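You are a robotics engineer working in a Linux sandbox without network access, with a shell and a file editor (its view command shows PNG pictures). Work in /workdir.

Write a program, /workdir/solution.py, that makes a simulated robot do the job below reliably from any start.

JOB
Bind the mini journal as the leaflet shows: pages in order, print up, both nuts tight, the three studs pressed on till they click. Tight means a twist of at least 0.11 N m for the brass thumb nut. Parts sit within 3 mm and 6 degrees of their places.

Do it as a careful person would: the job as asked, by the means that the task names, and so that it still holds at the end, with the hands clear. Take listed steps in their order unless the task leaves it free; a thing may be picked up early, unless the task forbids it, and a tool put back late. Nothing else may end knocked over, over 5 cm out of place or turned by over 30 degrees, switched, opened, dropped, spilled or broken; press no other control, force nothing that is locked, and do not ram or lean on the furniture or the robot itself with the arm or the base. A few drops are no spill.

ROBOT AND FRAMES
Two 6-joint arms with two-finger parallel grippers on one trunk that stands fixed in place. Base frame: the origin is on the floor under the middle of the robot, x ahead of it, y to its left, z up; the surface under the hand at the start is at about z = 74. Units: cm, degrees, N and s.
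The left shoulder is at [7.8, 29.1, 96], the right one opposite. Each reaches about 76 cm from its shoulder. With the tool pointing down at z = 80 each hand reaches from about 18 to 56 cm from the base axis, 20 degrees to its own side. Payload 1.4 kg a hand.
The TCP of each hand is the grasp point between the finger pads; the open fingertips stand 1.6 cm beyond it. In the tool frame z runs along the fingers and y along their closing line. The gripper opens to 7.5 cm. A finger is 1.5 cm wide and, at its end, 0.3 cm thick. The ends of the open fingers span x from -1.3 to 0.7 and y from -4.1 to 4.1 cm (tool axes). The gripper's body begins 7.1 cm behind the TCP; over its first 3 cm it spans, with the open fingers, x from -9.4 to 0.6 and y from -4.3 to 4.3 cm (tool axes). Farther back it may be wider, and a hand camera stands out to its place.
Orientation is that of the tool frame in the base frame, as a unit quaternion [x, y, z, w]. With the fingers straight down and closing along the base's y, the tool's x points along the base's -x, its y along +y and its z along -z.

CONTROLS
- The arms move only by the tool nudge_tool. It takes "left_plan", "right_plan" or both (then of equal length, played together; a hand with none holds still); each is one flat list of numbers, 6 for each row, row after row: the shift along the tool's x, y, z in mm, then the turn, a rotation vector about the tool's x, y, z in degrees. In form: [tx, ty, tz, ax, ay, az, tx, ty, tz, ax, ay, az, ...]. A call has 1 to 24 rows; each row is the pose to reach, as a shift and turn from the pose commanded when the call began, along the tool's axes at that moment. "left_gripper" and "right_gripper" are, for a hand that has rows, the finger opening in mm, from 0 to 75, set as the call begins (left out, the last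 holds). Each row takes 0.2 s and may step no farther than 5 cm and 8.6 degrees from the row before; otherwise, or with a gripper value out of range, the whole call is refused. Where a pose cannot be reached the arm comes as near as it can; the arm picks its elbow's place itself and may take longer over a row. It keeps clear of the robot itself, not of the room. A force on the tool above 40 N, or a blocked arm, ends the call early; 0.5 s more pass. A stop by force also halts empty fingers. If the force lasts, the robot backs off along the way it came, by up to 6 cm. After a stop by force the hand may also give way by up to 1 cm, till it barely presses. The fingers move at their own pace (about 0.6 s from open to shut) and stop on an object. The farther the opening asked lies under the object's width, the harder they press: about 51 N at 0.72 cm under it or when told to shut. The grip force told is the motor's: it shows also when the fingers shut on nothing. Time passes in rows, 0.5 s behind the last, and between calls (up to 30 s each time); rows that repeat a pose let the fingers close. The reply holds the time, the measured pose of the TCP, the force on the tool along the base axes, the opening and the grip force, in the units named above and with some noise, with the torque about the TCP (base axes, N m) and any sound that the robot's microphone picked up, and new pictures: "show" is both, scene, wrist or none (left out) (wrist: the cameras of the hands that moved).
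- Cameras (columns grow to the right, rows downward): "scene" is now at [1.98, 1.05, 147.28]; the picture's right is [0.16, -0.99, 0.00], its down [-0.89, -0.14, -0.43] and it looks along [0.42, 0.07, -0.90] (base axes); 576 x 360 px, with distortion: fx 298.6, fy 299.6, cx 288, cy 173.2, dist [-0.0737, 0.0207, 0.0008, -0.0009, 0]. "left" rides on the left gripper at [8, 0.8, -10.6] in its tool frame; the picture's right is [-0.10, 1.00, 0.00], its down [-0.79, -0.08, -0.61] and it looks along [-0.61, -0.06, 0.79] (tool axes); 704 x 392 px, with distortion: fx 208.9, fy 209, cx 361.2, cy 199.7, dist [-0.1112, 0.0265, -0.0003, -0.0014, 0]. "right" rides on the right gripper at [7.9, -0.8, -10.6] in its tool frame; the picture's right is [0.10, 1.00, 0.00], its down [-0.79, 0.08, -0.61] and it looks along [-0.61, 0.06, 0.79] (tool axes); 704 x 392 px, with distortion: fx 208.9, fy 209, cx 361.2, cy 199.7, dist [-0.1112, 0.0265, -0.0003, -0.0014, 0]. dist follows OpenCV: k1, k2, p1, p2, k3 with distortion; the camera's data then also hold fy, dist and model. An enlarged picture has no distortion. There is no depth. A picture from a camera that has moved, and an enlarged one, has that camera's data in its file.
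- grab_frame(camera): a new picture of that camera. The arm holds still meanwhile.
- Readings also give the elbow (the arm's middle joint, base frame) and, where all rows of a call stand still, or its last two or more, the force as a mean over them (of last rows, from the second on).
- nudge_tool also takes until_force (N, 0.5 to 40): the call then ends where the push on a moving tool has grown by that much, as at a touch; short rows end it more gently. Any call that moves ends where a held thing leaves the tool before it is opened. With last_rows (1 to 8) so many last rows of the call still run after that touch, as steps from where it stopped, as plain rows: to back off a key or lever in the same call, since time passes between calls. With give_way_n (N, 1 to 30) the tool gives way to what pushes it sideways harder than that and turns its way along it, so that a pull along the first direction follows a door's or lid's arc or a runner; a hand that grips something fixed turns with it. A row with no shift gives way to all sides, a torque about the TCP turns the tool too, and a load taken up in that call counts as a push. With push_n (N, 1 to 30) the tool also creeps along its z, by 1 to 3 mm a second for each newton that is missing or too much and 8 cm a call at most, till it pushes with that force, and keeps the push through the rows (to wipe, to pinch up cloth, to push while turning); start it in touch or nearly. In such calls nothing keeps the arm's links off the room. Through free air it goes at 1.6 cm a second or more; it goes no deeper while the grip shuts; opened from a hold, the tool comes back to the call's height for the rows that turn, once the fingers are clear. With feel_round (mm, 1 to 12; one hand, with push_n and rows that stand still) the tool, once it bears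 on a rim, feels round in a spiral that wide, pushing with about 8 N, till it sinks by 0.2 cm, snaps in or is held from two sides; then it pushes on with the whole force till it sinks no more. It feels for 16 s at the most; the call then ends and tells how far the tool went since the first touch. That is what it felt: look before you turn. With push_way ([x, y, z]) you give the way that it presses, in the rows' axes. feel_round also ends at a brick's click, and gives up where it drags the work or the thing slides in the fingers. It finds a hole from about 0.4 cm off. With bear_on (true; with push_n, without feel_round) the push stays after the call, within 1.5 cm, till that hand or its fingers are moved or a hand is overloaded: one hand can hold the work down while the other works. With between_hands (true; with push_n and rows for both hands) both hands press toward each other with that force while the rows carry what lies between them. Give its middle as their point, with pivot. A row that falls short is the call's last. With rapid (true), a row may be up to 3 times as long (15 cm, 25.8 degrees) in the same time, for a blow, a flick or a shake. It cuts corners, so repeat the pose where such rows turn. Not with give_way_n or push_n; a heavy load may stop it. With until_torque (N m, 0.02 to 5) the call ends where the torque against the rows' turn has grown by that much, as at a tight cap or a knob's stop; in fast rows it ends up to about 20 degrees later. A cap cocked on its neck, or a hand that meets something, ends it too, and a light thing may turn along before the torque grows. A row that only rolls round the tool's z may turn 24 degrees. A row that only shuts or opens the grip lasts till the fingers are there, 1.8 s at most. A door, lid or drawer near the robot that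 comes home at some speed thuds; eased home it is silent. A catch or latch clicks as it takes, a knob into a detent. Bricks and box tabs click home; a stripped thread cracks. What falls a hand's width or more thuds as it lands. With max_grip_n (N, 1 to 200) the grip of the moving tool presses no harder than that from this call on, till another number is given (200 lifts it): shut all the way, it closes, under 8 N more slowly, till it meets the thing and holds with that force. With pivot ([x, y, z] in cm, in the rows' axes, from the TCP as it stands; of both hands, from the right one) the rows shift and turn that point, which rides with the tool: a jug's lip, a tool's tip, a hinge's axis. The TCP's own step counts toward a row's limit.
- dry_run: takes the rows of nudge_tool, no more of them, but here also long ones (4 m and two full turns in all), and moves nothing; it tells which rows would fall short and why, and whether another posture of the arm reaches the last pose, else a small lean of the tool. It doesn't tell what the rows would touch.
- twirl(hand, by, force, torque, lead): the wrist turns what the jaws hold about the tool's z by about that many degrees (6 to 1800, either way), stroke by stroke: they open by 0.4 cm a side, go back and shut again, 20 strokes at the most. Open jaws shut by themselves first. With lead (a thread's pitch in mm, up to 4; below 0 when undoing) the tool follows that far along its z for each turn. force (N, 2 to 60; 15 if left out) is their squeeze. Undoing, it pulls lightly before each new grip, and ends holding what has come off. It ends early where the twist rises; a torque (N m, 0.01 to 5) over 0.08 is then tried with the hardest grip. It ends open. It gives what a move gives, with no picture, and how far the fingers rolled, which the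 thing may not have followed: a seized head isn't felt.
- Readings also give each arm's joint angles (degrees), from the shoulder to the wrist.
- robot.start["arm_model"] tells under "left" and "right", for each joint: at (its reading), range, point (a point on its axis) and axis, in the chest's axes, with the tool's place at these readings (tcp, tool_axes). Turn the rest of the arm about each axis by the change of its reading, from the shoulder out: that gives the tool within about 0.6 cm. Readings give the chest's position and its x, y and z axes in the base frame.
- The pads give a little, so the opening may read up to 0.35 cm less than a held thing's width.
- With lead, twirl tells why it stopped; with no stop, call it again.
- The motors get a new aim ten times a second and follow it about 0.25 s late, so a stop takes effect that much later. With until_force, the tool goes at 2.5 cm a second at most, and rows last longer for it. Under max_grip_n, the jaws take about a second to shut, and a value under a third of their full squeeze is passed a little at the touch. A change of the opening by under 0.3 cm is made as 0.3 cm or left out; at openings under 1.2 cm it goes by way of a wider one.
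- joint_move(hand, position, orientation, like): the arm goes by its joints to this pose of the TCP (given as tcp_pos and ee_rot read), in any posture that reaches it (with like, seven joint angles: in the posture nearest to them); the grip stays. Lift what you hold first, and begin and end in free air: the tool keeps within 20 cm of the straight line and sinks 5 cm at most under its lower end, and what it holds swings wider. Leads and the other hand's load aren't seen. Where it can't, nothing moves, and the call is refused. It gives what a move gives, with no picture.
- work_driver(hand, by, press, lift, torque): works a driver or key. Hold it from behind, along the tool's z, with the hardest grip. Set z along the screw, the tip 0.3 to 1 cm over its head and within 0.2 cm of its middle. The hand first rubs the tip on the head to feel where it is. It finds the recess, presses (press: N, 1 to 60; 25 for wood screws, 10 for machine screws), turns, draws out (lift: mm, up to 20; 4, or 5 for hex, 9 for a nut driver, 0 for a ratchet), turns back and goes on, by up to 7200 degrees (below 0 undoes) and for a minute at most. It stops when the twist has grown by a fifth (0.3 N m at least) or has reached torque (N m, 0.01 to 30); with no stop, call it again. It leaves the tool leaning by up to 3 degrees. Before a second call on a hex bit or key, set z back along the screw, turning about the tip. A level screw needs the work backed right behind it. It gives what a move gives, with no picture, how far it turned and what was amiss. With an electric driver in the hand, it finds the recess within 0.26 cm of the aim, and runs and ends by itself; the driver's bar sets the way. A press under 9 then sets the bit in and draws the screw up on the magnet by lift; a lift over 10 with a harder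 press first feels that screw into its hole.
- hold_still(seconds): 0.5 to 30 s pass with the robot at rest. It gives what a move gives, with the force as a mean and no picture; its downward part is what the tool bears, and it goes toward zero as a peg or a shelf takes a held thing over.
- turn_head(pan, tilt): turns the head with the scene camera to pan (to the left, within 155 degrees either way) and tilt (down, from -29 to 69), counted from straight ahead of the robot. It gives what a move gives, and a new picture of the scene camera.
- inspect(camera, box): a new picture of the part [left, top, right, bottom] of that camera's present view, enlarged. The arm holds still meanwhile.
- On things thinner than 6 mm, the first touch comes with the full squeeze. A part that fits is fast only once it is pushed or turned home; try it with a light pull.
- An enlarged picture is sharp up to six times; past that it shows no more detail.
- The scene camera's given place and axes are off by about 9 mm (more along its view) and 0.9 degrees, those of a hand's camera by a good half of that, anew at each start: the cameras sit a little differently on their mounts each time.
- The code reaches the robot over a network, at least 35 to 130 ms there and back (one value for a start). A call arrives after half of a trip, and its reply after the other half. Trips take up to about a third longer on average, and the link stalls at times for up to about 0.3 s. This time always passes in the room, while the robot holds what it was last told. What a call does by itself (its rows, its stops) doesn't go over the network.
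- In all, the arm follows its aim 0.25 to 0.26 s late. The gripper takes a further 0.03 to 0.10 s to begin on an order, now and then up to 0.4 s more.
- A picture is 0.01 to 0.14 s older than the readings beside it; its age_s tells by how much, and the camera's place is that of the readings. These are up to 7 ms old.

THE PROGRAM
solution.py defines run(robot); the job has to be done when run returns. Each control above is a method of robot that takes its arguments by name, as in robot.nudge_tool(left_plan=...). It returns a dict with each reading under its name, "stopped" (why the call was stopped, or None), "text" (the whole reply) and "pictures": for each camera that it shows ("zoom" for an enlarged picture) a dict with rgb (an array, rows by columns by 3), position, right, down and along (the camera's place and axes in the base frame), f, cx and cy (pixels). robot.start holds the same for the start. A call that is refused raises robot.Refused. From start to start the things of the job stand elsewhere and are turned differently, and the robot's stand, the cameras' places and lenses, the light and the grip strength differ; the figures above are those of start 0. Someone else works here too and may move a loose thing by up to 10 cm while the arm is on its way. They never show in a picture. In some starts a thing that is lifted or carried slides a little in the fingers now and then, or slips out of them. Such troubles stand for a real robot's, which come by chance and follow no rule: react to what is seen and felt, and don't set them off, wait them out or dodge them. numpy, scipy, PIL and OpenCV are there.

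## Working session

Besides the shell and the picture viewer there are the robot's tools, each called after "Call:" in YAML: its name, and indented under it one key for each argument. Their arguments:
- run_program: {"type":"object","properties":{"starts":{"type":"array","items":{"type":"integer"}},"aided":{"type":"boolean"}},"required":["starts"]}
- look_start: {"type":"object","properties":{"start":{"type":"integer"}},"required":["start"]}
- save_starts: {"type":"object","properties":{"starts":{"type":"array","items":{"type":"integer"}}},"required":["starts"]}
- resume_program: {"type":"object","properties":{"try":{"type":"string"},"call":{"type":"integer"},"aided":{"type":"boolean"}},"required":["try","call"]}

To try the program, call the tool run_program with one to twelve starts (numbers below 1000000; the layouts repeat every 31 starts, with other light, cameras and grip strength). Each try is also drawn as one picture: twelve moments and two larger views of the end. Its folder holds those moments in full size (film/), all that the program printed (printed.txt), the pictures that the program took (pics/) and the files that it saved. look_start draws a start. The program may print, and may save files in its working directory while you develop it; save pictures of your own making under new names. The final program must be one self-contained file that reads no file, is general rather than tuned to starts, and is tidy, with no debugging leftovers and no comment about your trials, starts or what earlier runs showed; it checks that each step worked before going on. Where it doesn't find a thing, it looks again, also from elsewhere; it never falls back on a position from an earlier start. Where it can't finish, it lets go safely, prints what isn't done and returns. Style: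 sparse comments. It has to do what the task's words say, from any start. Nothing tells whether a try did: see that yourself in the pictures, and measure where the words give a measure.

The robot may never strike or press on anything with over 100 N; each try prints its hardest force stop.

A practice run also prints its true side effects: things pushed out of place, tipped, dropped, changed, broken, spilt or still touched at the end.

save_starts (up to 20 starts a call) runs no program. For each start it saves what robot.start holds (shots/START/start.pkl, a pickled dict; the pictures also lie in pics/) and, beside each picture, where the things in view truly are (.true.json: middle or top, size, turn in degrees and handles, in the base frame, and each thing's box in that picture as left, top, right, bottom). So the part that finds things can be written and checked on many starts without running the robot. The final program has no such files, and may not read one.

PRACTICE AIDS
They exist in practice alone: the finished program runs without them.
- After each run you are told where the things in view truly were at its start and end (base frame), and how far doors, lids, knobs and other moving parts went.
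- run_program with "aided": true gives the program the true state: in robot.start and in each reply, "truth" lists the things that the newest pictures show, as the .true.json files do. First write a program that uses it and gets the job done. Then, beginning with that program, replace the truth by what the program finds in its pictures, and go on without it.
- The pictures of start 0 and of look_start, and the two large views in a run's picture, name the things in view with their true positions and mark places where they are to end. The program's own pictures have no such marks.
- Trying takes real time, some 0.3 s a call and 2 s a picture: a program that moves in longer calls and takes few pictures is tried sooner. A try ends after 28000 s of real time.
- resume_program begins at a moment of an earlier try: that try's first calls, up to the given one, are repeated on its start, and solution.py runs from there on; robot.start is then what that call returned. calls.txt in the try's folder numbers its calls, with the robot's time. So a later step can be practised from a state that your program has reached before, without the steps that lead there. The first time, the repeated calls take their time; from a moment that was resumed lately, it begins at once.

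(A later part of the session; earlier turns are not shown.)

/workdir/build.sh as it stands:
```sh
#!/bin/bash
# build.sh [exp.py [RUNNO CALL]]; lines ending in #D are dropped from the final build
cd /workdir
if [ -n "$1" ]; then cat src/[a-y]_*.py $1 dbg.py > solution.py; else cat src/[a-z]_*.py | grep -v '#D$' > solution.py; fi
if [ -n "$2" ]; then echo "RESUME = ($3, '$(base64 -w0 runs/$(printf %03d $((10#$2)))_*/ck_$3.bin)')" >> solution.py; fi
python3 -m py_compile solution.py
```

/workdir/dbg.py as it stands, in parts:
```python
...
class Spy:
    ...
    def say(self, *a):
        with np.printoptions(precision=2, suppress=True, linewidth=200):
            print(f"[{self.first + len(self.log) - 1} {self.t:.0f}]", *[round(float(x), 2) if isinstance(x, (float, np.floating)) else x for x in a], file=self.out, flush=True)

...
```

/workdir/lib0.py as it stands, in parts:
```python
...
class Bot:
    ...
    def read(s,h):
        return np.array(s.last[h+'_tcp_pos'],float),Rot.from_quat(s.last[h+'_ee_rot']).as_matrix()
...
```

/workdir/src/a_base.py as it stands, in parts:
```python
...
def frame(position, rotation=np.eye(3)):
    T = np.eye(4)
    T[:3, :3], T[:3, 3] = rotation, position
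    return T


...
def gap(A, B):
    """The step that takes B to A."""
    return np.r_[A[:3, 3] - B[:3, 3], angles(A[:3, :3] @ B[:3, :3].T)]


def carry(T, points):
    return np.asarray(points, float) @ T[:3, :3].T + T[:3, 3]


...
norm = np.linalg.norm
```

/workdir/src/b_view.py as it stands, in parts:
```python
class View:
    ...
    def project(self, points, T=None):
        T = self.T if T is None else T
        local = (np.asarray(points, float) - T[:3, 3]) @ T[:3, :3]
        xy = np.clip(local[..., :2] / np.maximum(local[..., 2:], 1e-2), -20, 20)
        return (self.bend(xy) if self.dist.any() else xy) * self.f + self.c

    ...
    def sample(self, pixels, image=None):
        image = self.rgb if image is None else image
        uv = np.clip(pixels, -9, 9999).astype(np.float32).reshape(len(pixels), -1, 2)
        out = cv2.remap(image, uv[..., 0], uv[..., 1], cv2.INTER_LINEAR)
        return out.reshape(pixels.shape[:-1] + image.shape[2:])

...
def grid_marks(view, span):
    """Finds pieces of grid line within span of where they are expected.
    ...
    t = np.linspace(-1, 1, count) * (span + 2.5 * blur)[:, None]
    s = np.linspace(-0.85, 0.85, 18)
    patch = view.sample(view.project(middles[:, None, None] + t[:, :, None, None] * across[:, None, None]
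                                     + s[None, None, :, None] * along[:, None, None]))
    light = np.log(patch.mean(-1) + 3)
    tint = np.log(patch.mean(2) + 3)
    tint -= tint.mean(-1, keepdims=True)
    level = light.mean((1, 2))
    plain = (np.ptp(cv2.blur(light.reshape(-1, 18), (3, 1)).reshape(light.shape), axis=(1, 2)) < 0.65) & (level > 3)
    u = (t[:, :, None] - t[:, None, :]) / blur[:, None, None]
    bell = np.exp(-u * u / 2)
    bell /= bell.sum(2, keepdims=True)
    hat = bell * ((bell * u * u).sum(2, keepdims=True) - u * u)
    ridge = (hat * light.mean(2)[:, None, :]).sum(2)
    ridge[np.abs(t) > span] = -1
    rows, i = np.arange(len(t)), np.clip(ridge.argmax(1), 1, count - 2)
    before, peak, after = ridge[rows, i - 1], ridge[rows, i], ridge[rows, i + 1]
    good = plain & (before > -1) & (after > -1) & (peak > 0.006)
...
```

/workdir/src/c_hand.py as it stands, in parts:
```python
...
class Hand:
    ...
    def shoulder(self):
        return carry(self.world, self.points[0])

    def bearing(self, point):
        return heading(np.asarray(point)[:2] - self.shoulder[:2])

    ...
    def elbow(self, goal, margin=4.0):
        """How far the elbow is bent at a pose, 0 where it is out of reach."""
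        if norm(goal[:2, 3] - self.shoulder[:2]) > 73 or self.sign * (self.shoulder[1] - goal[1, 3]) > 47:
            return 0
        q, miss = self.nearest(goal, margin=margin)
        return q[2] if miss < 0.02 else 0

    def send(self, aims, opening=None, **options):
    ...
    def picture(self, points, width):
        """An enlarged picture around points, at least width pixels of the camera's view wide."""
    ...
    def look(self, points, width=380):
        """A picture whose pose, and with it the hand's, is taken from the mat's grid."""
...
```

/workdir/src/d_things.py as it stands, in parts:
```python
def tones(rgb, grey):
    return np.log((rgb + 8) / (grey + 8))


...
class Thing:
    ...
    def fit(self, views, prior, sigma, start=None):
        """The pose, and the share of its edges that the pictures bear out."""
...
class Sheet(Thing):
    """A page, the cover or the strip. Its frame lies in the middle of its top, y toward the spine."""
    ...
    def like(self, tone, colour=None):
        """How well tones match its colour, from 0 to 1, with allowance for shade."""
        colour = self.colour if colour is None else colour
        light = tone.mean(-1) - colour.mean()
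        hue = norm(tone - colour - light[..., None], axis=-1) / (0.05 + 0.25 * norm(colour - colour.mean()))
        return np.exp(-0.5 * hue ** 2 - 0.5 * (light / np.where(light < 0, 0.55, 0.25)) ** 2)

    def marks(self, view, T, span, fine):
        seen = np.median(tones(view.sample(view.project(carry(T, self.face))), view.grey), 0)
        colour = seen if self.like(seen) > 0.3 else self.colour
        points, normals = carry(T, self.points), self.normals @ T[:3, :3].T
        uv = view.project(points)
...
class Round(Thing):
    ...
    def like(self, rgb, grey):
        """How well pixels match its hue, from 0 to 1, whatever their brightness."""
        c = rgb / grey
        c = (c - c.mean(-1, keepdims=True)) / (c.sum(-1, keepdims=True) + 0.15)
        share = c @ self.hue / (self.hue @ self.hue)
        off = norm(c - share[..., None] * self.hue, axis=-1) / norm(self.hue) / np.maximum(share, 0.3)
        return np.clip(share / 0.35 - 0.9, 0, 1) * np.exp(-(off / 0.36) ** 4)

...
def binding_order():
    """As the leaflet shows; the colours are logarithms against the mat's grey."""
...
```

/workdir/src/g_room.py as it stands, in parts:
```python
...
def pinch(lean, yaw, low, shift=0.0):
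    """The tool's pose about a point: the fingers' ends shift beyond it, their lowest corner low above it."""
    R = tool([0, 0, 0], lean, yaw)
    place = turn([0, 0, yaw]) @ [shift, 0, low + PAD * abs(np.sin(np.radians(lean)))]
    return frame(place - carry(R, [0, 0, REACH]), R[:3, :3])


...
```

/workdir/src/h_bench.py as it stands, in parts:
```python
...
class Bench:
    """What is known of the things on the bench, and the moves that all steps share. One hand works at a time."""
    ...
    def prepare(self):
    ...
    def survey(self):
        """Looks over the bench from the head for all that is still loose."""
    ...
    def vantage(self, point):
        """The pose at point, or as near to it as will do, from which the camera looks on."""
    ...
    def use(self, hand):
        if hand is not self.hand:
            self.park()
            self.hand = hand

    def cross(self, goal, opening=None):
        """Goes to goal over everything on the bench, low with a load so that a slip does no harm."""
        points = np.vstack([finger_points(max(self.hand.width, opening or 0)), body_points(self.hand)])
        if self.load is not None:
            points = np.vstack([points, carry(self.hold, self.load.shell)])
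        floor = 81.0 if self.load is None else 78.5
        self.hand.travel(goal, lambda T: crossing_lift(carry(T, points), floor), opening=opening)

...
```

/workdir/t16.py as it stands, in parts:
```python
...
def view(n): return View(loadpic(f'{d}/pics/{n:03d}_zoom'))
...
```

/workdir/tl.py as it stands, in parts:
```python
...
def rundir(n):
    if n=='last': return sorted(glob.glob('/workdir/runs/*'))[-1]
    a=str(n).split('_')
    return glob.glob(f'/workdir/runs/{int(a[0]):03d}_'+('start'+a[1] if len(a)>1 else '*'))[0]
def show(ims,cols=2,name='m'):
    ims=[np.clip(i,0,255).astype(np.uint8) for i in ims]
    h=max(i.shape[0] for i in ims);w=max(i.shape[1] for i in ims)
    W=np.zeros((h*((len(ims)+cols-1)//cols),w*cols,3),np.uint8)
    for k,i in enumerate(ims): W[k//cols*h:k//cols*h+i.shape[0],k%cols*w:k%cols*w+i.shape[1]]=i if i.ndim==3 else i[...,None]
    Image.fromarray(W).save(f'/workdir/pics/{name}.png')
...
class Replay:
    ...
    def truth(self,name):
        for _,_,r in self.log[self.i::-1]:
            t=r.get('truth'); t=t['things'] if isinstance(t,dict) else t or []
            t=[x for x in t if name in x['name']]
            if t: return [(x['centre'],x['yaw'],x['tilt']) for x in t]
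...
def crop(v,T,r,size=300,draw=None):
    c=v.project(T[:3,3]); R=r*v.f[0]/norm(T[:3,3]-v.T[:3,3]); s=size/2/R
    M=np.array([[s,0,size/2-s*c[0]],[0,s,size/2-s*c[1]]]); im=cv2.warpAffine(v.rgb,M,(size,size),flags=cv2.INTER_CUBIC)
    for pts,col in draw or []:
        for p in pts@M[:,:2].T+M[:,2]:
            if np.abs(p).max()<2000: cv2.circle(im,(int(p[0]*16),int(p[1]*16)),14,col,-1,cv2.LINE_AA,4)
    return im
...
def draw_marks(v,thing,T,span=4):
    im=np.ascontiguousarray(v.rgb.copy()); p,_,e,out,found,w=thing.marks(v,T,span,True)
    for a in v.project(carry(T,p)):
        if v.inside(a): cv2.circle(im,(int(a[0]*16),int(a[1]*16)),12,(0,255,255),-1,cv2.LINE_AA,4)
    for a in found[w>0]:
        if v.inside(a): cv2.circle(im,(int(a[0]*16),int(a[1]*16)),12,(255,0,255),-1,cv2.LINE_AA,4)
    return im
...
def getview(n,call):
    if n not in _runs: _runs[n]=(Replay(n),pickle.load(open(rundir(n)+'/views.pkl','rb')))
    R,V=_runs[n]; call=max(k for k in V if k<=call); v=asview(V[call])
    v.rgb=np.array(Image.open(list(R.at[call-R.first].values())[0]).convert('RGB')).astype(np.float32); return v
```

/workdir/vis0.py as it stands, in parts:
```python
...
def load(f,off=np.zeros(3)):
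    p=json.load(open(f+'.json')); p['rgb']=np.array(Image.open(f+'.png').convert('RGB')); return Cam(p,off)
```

```bash
cd /workdir && cat > t25.py <<'E'
exec(open('tl.py').read())
for run,s,rg in (('35_12','left',range(237,243)),('35_12','right',range(493,499)),('35_30','right',range(374,380)),('35_30','right',range(408,414))):
  R=Replay(run); print(run)
  for i in rg:
    n,k,r=R.log[i]
    if 'left_tcp_pos' in r: print(i,{a[:12]:(b if not isinstance(b,list) else len(b)//6) for a,b in k.items()},r[s+'_tcp_pos'],r[s+'_joint angles'],r[s+'_contact_force'],r[s+'_grip_width'])
ims=[]
for run,c in (('35_12',239),('35_12',243),('35_12',495),('35_12',499),('35_30',376),('35_30',380),('35_30',410),('35_30',414)):
    v=getview(run,c); ims.append(crop(v,frame([0,0.5,80]),7,380))
show(ims,4)
E
python3 t25.py
```

```text
35_12
238 {'left_plan': 7, 'give_way_n': 30} [46.66, -7.4, 83.09] [46.7, 54.9, 0.0, 60.3, 40.4, 113.1, 40.8] [-0.5, 0.2, -0.1] 5.34
240 {'left_plan': 6, 'give_way_n': 30} [46.81, -7.45, 82.27] [46.7, 55.8, 0.0, 60.6, 39.2, 113.4, 40.8] [0.0, -1.0, 1.2] 5.34
241 {'left_plan': 1, 'left_gripper': 63.00000000000001} [46.82, -7.45, 82.26] [46.6, 55.8, 0.0, 60.6, 39.2, 113.4, 40.8] [-0.3, 0.0, -0.2] 6.34
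242 {'left_plan': 5, 'give_way_n': 30} [46.91, -7.34, 86.52] [46.5, 53.7, 0.0, 54.8, 47.0, 113.4, 40.7] [-2.3, 3.4, 0.4] 6.34
35_12
494 {'right_plan': 6, 'give_way_n': 30} [47.49, -3.6, 82.16] [30.6, 56.7, 0.0, 56.0, 58.5, 93.4, 36.2] [1.0, 0.9, -0.4] 1.74
496 {'right_plan': 4, 'give_way_n': 30} [47.51, -3.61, 82.38] [30.5, 56.8, 0.0, 55.3, 59.3, 93.3, 36.2] [-0.7, -0.1, -0.8] 1.74
497 {'right_plan': 1, 'right_grippe': 27.0} [47.47, -3.55, 82.37] [30.6, 56.8, 0.0, 55.3, 59.2, 93.3, 36.2] [0.1, 0.4, -0.4] 2.74
498 {'right_plan': 5, 'give_way_n': 30} [47.53, -3.63, 86.95] [30.5, 54.7, 0.0, 48.8, 67.3, 93.2, 36.2] [-0.7, -0.1, 1.3] 2.74
35_30
375 {'right_plan': 7, 'give_way_n': 30} [46.99, -6.66, 81.82] [28.7, 55.7, 0.0, 58.7, 59.9, 94.6, 28.3] [-1.7, -0.3, -0.5] 5.73
377 {'right_plan': 4, 'give_way_n': 30} [47.24, -6.55, 81.68] [28.7, 56.5, 0.0, 57.6, 60.1, 94.5, 28.3] [-0.2, 0.6, -0.3] 5.73
378 {'right_plan': 1, 'right_grippe': 66.5} [47.23, -6.54, 81.66] [28.7, 56.5, 0.0, 57.6, 60.1, 94.5, 28.3] [0.3, 0.3, -0.1] 6.63
379 {'right_plan': 5, 'give_way_n': 30} [47.23, -6.59, 85.64] [28.7, 55.3, 0.0, 50.6, 68.5, 94.5, 28.3] [1.2, 0.5, -0.6] 6.63
35_30
409 {'right_plan': 6, 'give_way_n': 30} [47.29, -4.91, 81.91] [30.2, 58.1, 0.0, 54.0, 61.4, 94.0, 29.2] [-1.6, -1.1, -0.4] 1.76
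411 {'right_plan': 4, 'give_way_n': 30} [47.31, -4.86, 81.72] [30.2, 58.7, 0.0, 53.2, 61.8, 94.1, 29.4] [3.4, 1.2, 0.4] 1.76
412 {'right_plan': 1, 'right_grippe': 27.0} [47.31, -4.86, 81.7] [30.2, 58.7, 0.0, 53.2, 61.8, 94.2, 29.4] [1.5, 1.2, 0.1] 2.73
413 {'right_plan': 5, 'give_way_n': 30} [47.34, -4.95, 85.54] [30.1, 57.8, 0.0, 46.1, 69.9, 94.2, 29.4] [1.9, 0.8, -0.2] 2.73
```

View /workdir/pics/m.png

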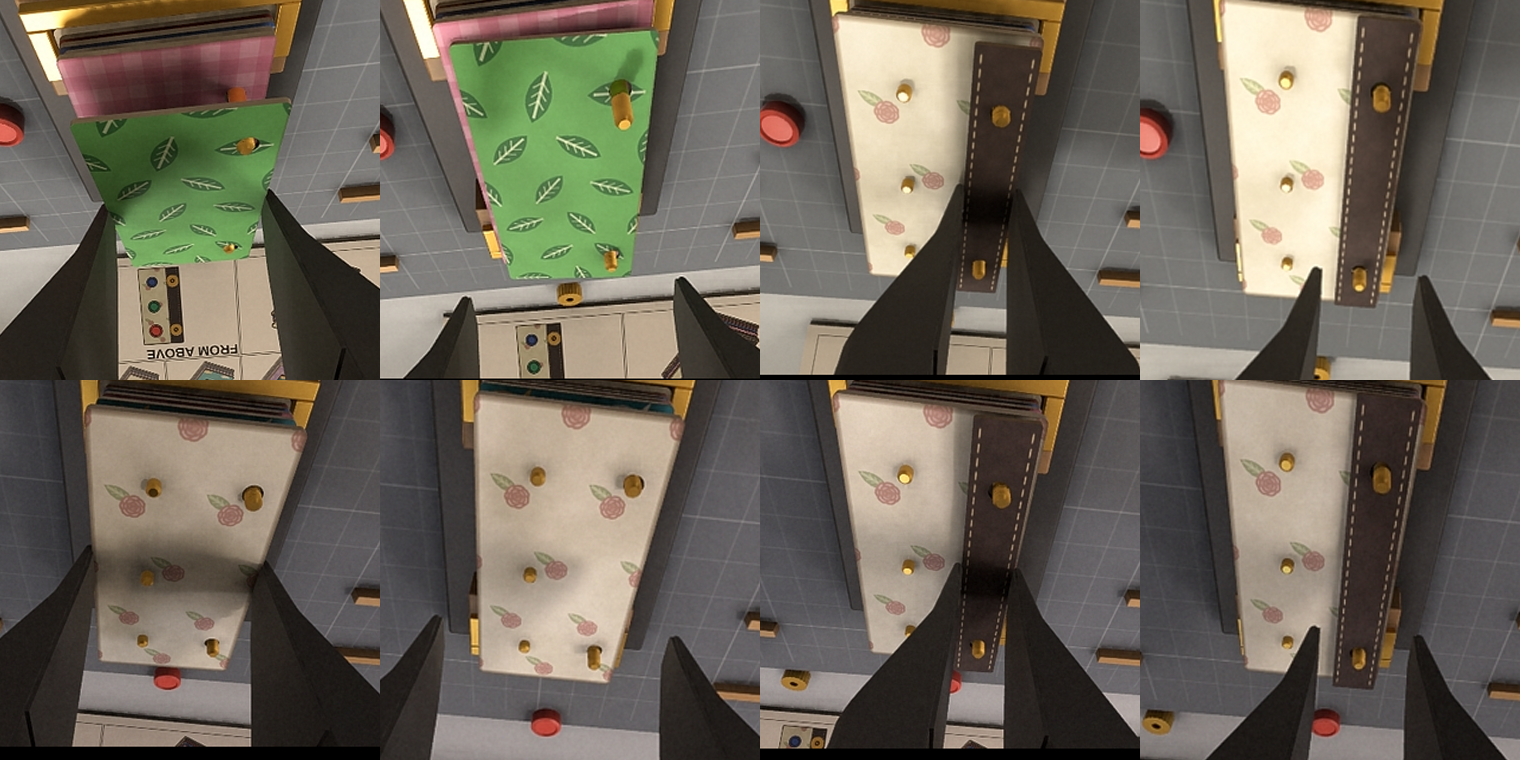

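```bash
cd /workdir && grep -n -A22 "== brown" runs/035_start0/dbg.txt | cut -c1-150 | head -24; cat > t25.py <<'E'
exec(open('tl.py').read())
S=binding_order()
ims=[]
for run,c,k in (('35_30',117,3),('35_30',119,3),('35_25',58,1),('35_25',56,1)):
    v=getview(run,c); ims.append(v.rgb); ims.append(255*S[k].like(tones(v.rgb,v.grey)))
show([cv2.resize(i,None,fx=.6,fy=.6) for i in ims],4)
E
python3 t25.py
```

```text
52:[91 133] == brown page -0.1 left lean 5.0 [-0.15  0.    1.21] None
53-[94 138]    lying [ -7.44 -22.94  75.94] [ 0.24 -0.29  0.15] 0.97 38
54-[96 139]    lying [ -7.5  -22.95  76.  ] [0.8  0.14 0.01] 0.66 26
55-[99 143]    watch [ -7.47 -23.32  75.78] slip [-0.   -0.42 -0.21 -0.72  2.13 -0.49] 0.6 34
56-[99 143]    took 5.43 depth -0.11
57-[101 147]    watch [-0.15  0.35 82.83] slip [-0.01 -0.01 -0.    0.03 -0.09  0.33] 0.73 61
58-[101 147]    line [ 9.09 -6.43 -0.9   9.09 -6.96  0.36 -2.94 -0.42 -0.35 -0.03] 95.1
59-[103 149]    watch [ 0.6   0.04 81.02] slip [ 0.44  0.03 -0.75 -0.38  1.05 -0.6 ] 0.67 52
60-[103 149]    line [-8.32  1.57  0.14 -8.32  2.42  0.14  2.49  0.11 -0.45  0.05] 96.4
61-[105 151]    watch [ 0.05  0.12 81.82] slip [ 0.   -0.   -0.    0.    0.02 -0.02] 0.62 56
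62-[105 151]    line [ 2.21 -1.34 -0.05  2.21 -1.19  0.07  0.12 -0.01 -0.1   0.01] 98.0
63-[110 156]    watch [ 0.1   0.05 81.9 ] slip [-0.   -0.   -0.   -0.01 -0.    0.01] 0.68 56
64-[110 156]    line [ 1.73 -0.82 -0.06  1.73 -0.28  0.11 -0.13  0.05 -0.1   0.03] 97.8
65-[115 161]    watch [ 0.15  0.02 81.87] slip [ 0.   -0.   -0.   -0.   -0.   -0.01] 0.62 56
66-[115 161]    line [ 1.06 -0.26 -0.06  1.05  0.16  0.1  -0.03  0.04 -0.1   0.03] 97.6
67-[120 166]    watch [ 0.1   0.08 81.77] slip [ 0.   -0.   -0.    0.    0.03 -0.04] 0.64 56
68-[120 166]    line [ 1.28 -0.75 -0.03  1.28 -0.45  0.06  0.27 -0.   -0.11  0.02] 97.9
69-[122 168]    watch [ 0.16  0.04 81.79] slip [-0.    0.   -0.   -0.01  0.    0.  ] 0.7 55
70-[122 168]    line [ 0.58 -0.24  0.    0.57  0.06  0.04  0.2   0.03 -0.06  0.02] 97.8
71-[124 170]    watch [-0.08  0.24 80.93] slip [ 0.05  0.    0.04  0.74 -0.56 -0.31] 0.65 54
72-[124 170]    dip [-0.11  0.14 -0.34 -0.11  0.07 -0.34] [-2.4, 0.9, 0.1]
73-[128 175]    laid [-0.21 -0.26  2.3  -0.21 -0.27  2.33] [31.92 -0.22  0.21] 0.86 77
74-[128 175] posts [-3.38  2.03] [3.79 1.88] 0.6 0.73 77 None
```

View /workdir/pics/m.png

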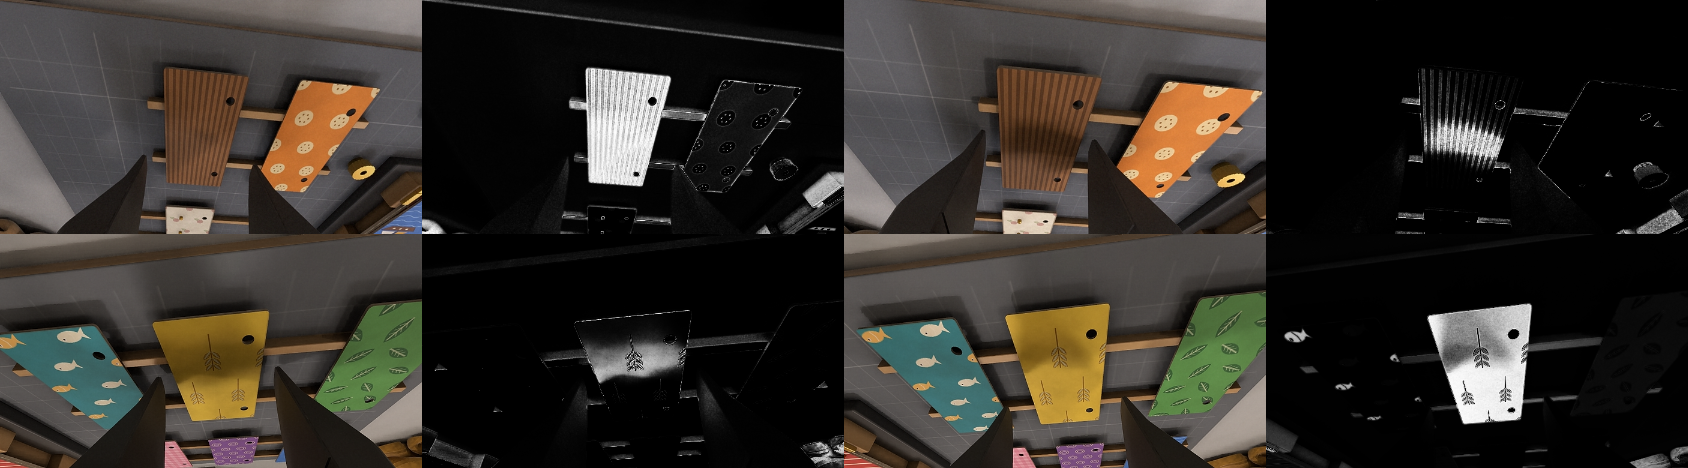

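```bash
cd /workdir && cat > t25.py <<'E'
exec(open('tl.py').read())
S=binding_order()
for run,c,k,T in (('35_30',117,3,[-7.45,-22.93,76]),('35_30',119,3,[-7.45,-22.93,76]),('35_25',56,1,[-7.66,22.2,75.86]),('35_25',58,1,[-7.66,22.2,75.86]),('35_0',94,3,[-7.45,-22.93,76]),('35_0',96,3,[-7.45,-22.93,76]),('35_0',99,3,[-7.45,-22.93,76])):
    v=getview(run,c); f=v.sample(v.project(S[k].face+T)); print(run,c,v.grey,v.support,np.median(f,0),np.median(tones(f,v.grey),0),S[k].colour)
    m=grid_marks(v,0.16); g=v.sample(m[0]).mean(1); print('   ',np.percentile(g,[10,30,50,70,90]))
E
python3 t25.py
```

```text
35_30 117 [79.93 78.02 80.19] 54 [104.85  69.71  44.06] [ 0.25 -0.1  -0.53] [ 0.32 -0.01 -0.42]
    [ 76.99  81.28  87.35  92.91 100.63]
35_30 119 [35.95 30.03 25.85] 9 [84.77 54.68 34.63] [0.75 0.5  0.23] [ 0.32 -0.01 -0.42]
    [27.34 29.67 30.85 32.67 35.37]
35_25 56 [92.92 88.79 86.42] 27 [183.15 144.59  52.66] [ 0.64  0.46 -0.44] [ 0.72  0.59 -0.28]
    [ 79.96  91.65  96.07  99.44 106.59]
35_25 58 [27.34 24.17 20.59] 11 [139.91 105.96  36.96] [1.43 1.26 0.45] [ 0.72  0.59 -0.28]
    [75.86 87.31 92.21 95.53 99.49]
35_0 94 [108.58 105.39 103.87] 38 [104.35  68.31  40.32] [-0.04 -0.4  -0.84] [ 0.32 -0.01 -0.42]
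    [ 84.89 108.37 114.53 117.9  129.33]
35_0 96 [94.54 91.47 90.11] 26 [65.05 39.96 20.96] [-0.34 -0.73 -1.22] [ 0.32 -0.01 -0.42]
    [ 62.82  94.21  99.76 103.6  113.09]
35_0 99 [93.84 90.89 89.27] 34 [80.42 51.52 28.92] [-0.14 -0.51 -0.97] [ 0.32 -0.01 -0.42]
    [ 65.16  94.16  99.18 107.84 113.76]
```

```bash
cd /workdir && cat > t25.py <<'E'
exec(open('tl.py').read())
S=binding_order(); s=S[3]; ims=[]
for c,T in ((96,[-7.5,-22.95,76]),(99,[-7.47,-23.32,76]),(103,[0.16,0.04,81.8])):
    v=getview('35_0',c); T,sure=s.fit([v],frame(T),[.3,.3,.04,.3,.3,2]); print(T[:3,3],sure)
    im=draw_marks(v,s,T); v.rgb=np.clip(im*1.6,0,255); ims.append(crop(v,T,6.5,520))
show(ims,3)
E
python3 t25.py
```

```text
[ -7.48 -22.95  76.  ] 0.6425925925925926
[ -7.46 -23.29  76.  ] 0.6118055555555556
[ 0.26  0.09 81.78] 0.5685185185185185
```

View /workdir/pics/m.png

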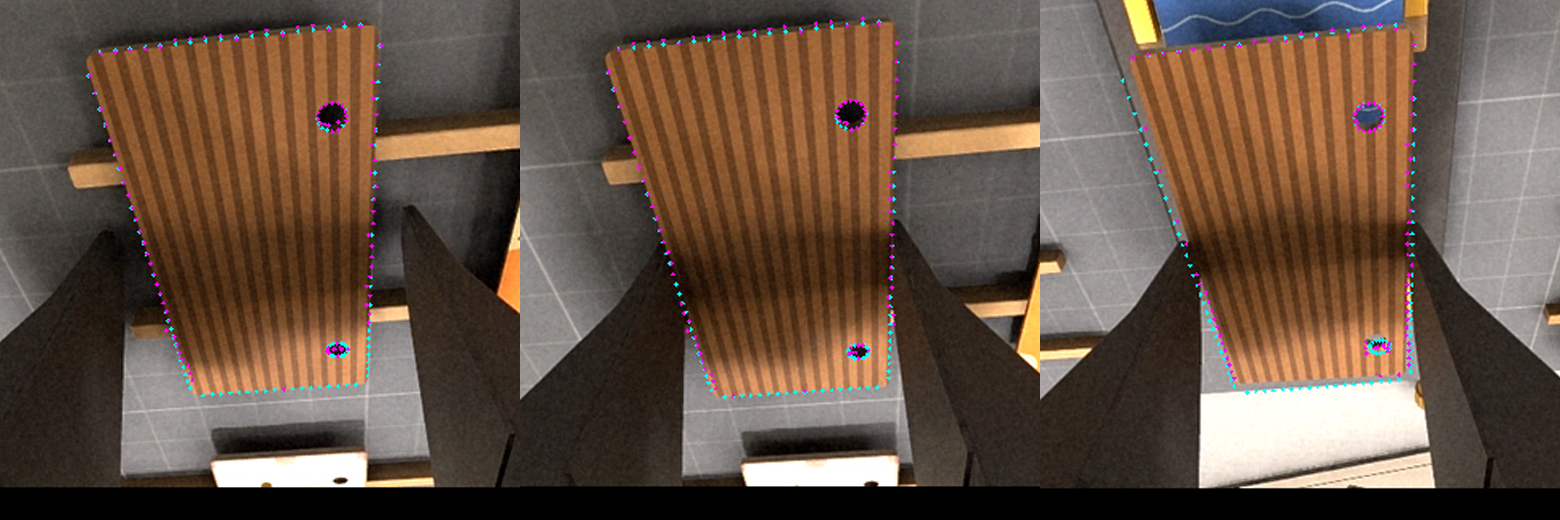

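```bash
cd /workdir && python3 - <<'E'
import re
p='src/d_things.py'; s=open(p).read()
s=s.replace('''        hue = norm(tone - colour - light[..., None], axis=-1) / (0.05 + 0.25 * norm(colour - colour.mean()))
        return np.exp(-0.5 * hue ** 2 - 0.5 * (light / np.where(light < 0, 0.55, 0.25)) ** 2)

    def marks(self, view, T, span, fine):
        seen = np.median(tones(view.sample(view.project(carry(T, self.face))), view.grey), 0)
        colour = seen if self.like(seen) > 0.3 else self.colour
''','''        vivid = norm(colour - colour.mean())
        hue = norm(tone - colour - light[..., None], axis=-1) / (0.05 + 0.25 * vivid)
        return np.exp(-0.5 * hue ** 2 - 0.5 * (light / (np.where(light < 0, 0.5, 0.2) + LL * vivid)) ** 2)

    def marks(self, view, T, span, fine):
        seen = tones(view.sample(view.project(carry(T, self.face))), view.grey)
        seen = np.median(seen - seen.mean(1, keepdims=True), 0) + np.percentile(seen.mean(1), PP)
        colour = seen if self.like(seen) > 0.3 else self.colour
''')
open(p,'w').write(s)
p='src/b_view.py'; s=open(p).read()
s=s.replace('''    plain = (np.ptp(cv2.blur(light.reshape(-1, 18), (3, 1)).reshape(light.shape), axis=(1, 2)) < 0.65) & (level > 3)
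''','''    plain = np.ptp(cv2.blur(light.reshape(-1, 18), (3, 1)).reshape(light.shape), axis=(1, 2)) < 0.65
    plain &= level > np.log(0.55 * (np.median(view.rgb[::8, ::8]) if view.grey is None else view.grey.mean()))
''')
open(p,'w').write(s)
E
cat > t26.py <<'E'
exec(open('tl.py').read())
import re
S={s.name:s for s in binding_order()}
data=[]
for run in ('35_0','35_8','35_12','35_30','35_25'):
    name=None; n=0
    for l in open(rundir(run)+'/dbg.txt'):
        m=re.match(r'\[(\d+) \d+\] == (.*?) -?\d',l)
        if m: name=m.group(2); n=0
        m=re.match(r'\[(\d+) \d+\]\s+(watch|lying) \[(.*?)\]',l)
        if m and n<5:
            n+=1; v=getview(run,int(m.group(1))); v.rgb=v.rgb.astype(np.uint8)
            if v.grey.mean()>50: data.append((run,int(m.group(1)),name,v,np.array(m.group(3).split(),float)))
print(len(data))
for LL,PP in ((0.1,50),(0.1,75),(0.6,50),(0.6,75),(1.2,70)):
    res={}
    for run,c,name,v,p in data:
        v.rgb=v.rgb.astype(np.float32)
        T,sure=S[name].fit([v],frame(p),[.3,.3,.3,2,2,2]); v.rgb=v.rgb.astype(np.uint8)
        res.setdefault(name,[]).append((sure,T[2,3]-p[2]))
    print(LL,PP,' '.join(f"{k[:3]} {np.mean(a,0)[0]:.2f}/{np.min(a,0)[0]:.2f}/{np.std(a,0)[1]:.2f}" for k,a in res.items()))
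E
python3 t26.py
```

```text
291
0.1 50 red 0.80/0.70/0.06 yel 0.99/0.91/0.02 blu 0.97/0.84/0.02 bro 0.88/0.63/0.07 pin 0.97/0.87/0.02 gre 0.89/0.81/0.02 ora 0.85/0.78/0.01 pur 0.77/0.67/0.06 tea 0.81/0.78/0.03 cov 0.89/0.82/0.04 spi 0.73/0.43/0.06
0.1 75 red 0.87/0.81/0.03 yel 0.98/0.92/0.02 blu 0.98/0.83/0.02 bro 0.92/0.82/0.09 pin 0.98/0.89/0.02 gre 0.89/0.82/0.02 ora 0.91/0.86/0.01 pur 0.85/0.77/0.02 tea 0.81/0.78/0.03 cov 0.88/0.82/0.05 spi 0.80/0.43/0.06
0.6 50 red 0.90/0.84/0.03 yel 0.99/0.92/0.02 blu 0.97/0.82/0.02 bro 0.93/0.84/0.08 pin 0.98/0.90/0.02 gre 0.91/0.85/0.01 ora 0.94/0.85/0.01 pur 0.84/0.75/0.05 tea 0.83/0.79/0.03 cov 0.89/0.81/0.03 spi 0.82/0.66/0.05
0.6 75 red 0.92/0.85/0.03 yel 0.99/0.92/0.02 blu 0.98/0.85/0.02 bro 0.93/0.84/0.08 pin 0.98/0.95/0.01 gre 0.90/0.84/0.02 ora 0.95/0.87/0.01 pur 0.89/0.83/0.03 tea 0.83/0.80/0.03 cov 0.89/0.82/0.08 spi 0.84/0.72/0.05
1.2 70 red 0.92/0.85/0.03 yel 0.99/0.92/0.02 blu 0.98/0.85/0.02 bro 0.93/0.85/0.08 pin 0.98/0.95/0.01 gre 0.90/0.83/0.01 ora 0.95/0.87/0.01 pur 0.89/0.83/0.03 tea 0.83/0.79/0.03 cov 0.89/0.83/0.07 spi 0.85/0.67/0.05
```

```bash
cd /workdir && sed -i 's/ + LL \* vivid/ + 0.6 * vivid/; s/np.percentile(seen.mean(1), PP)/np.percentile(seen.mean(1), 75)/' src/d_things.py
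cat > x2.py <<'E'


def main(robot):
    bench = Bench(robot)
    bench.prepare()
    o = np.array(robot.truth("back board")[0][0]) * [1, 1, 0]
    say("o", o, bench.hands[0].world)
    for t in bench.things[11:]:
        say(t.name, None if t.T is None else t.T[:3, 3], t.score)
    bench.survey()
    parts = [x for x in robot.start["truth"]["things"] if "nut" in x["name"] or "stud" in x["name"]] if isinstance(robot.start["truth"], dict) else [x for x in robot.start["truth"] if "nut" in x["name"] or "stud" in x["name"]]
    say("known", [(x["name"], np.array(x["centre"]) - o, x["tilt"]) for x in parts])
    places = [(x["name"], np.array(x["centre"]) - o) for x in parts]
    for hand in bench.hands[::-1]:
        if len(places) < 5:
            bench.use(hand)
            for pt in ([8, 18 * hand.sign, 92], [8, 3 * hand.sign, 92], [-10, 25 * hand.sign, 92]):
                try:
                    bench.cross(bench.vantage(np.array(pt, float)))
                    v = hand.look(carry(hand.pose, [[0, y, 17] for y in (-30, 30)]), 700)
                    say("SWEEP", hand.side, v.support)
                except Trouble as e:
                    say("TROUBLE", e)
    for n in ("nut", "stud"):
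        for _, _, r in robot.log:
            t = r.get("truth")
            for x in t["things"] if isinstance(t, dict) else t or []:
                p = np.array(x["centre"]) - o
                if n in x["name"] and all(norm(p - q) > 1 for _, q in places):
                    places.append((x["name"], p))
    for name, p in sorted(places, key=lambda a: a[1][1]):
        hand = min(bench.hands, key=lambda h: norm(h.shoulder[:2] - p[:2]))
        bench.use(hand)
        for dyaw, up, least in ((0, 5, 5), (35 * hand.sign, 3, 5), (0, 2, 40)):
            for lean in range(least, 55, 5):
                goal = frame(p) @ pinch(lean, hand.bearing(p) + dyaw, up)
                if hand.elbow(goal) > 30:
                    break
            else:
                say("no reach", name, p, dyaw)
                continue
            try:
                bench.cross(goal, opening=4)
                v = hand.look(p)
                hand.picture(p, 120)
                say("PIC", name, "|", *p, "|", hand.side, lean, v.support)
                if dyaw:
                    for k in range(2):
                        a = hand.told
                        t0 = robot.t
                        hand.send([hand.aim], opening=[0, 4][k], give_way_n=30, max_grip_n=12)
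                        say("GRIP", gap(hand.told, a), hand.width, robot.t - t0)
            except Trouble as e:
                say("TROUBLE", e)
E
./build.sh x2.py; python3 - <<'E'
import pickle
l=pickle.load(open('/workdir/runs/035_start0/log.pkl','rb')); t=l[0][2]['truth']; print(type(t)); t=t['things'] if isinstance(t,dict) else t
for x in t:
    if 'nut' in x['name'] or 'stud' in x['name']: print(x)
E
```

```text
<class 'list'>
{'name': 'red cover stud', 'centre': [21.6, 4.7, 74.9], 'size': [1.9, 1.9, 0.9], 'yaw': -86.0, 'tilt': 82, 'foot_top_z': [73.6, 76.2]}
{'name': 'green cover stud', 'centre': [25.3, 0.6, 75.3], 'size': [1.7, 1.7, 0.9], 'yaw': 70.0, 'tilt': 0, 'foot_top_z': [74.9, 75.8]}
{'name': 'blue cover stud', 'centre': [23.5, -31.2, 74.4], 'size': [1.5, 1.5, 0.9], 'yaw': 1.0, 'tilt': 0, 'foot_top_z': [74.0, 74.9]}
{'name': 'brass thumb nut', 'centre': [28.9, -0.1, 75.6], 'size': [1.8, 1.8, 1.4], 'yaw': 48.0, 'tilt': 0, 'foot_top_z': [74.9, 76.3]}
{'name': 'brass thumb nut', 'centre': [53.5, 13.9, 74.8], 'size': [1.8, 1.8, 1.4], 'yaw': 90.0, 'tilt': 90, 'foot_top_z': [73.7, 76.0]}
```

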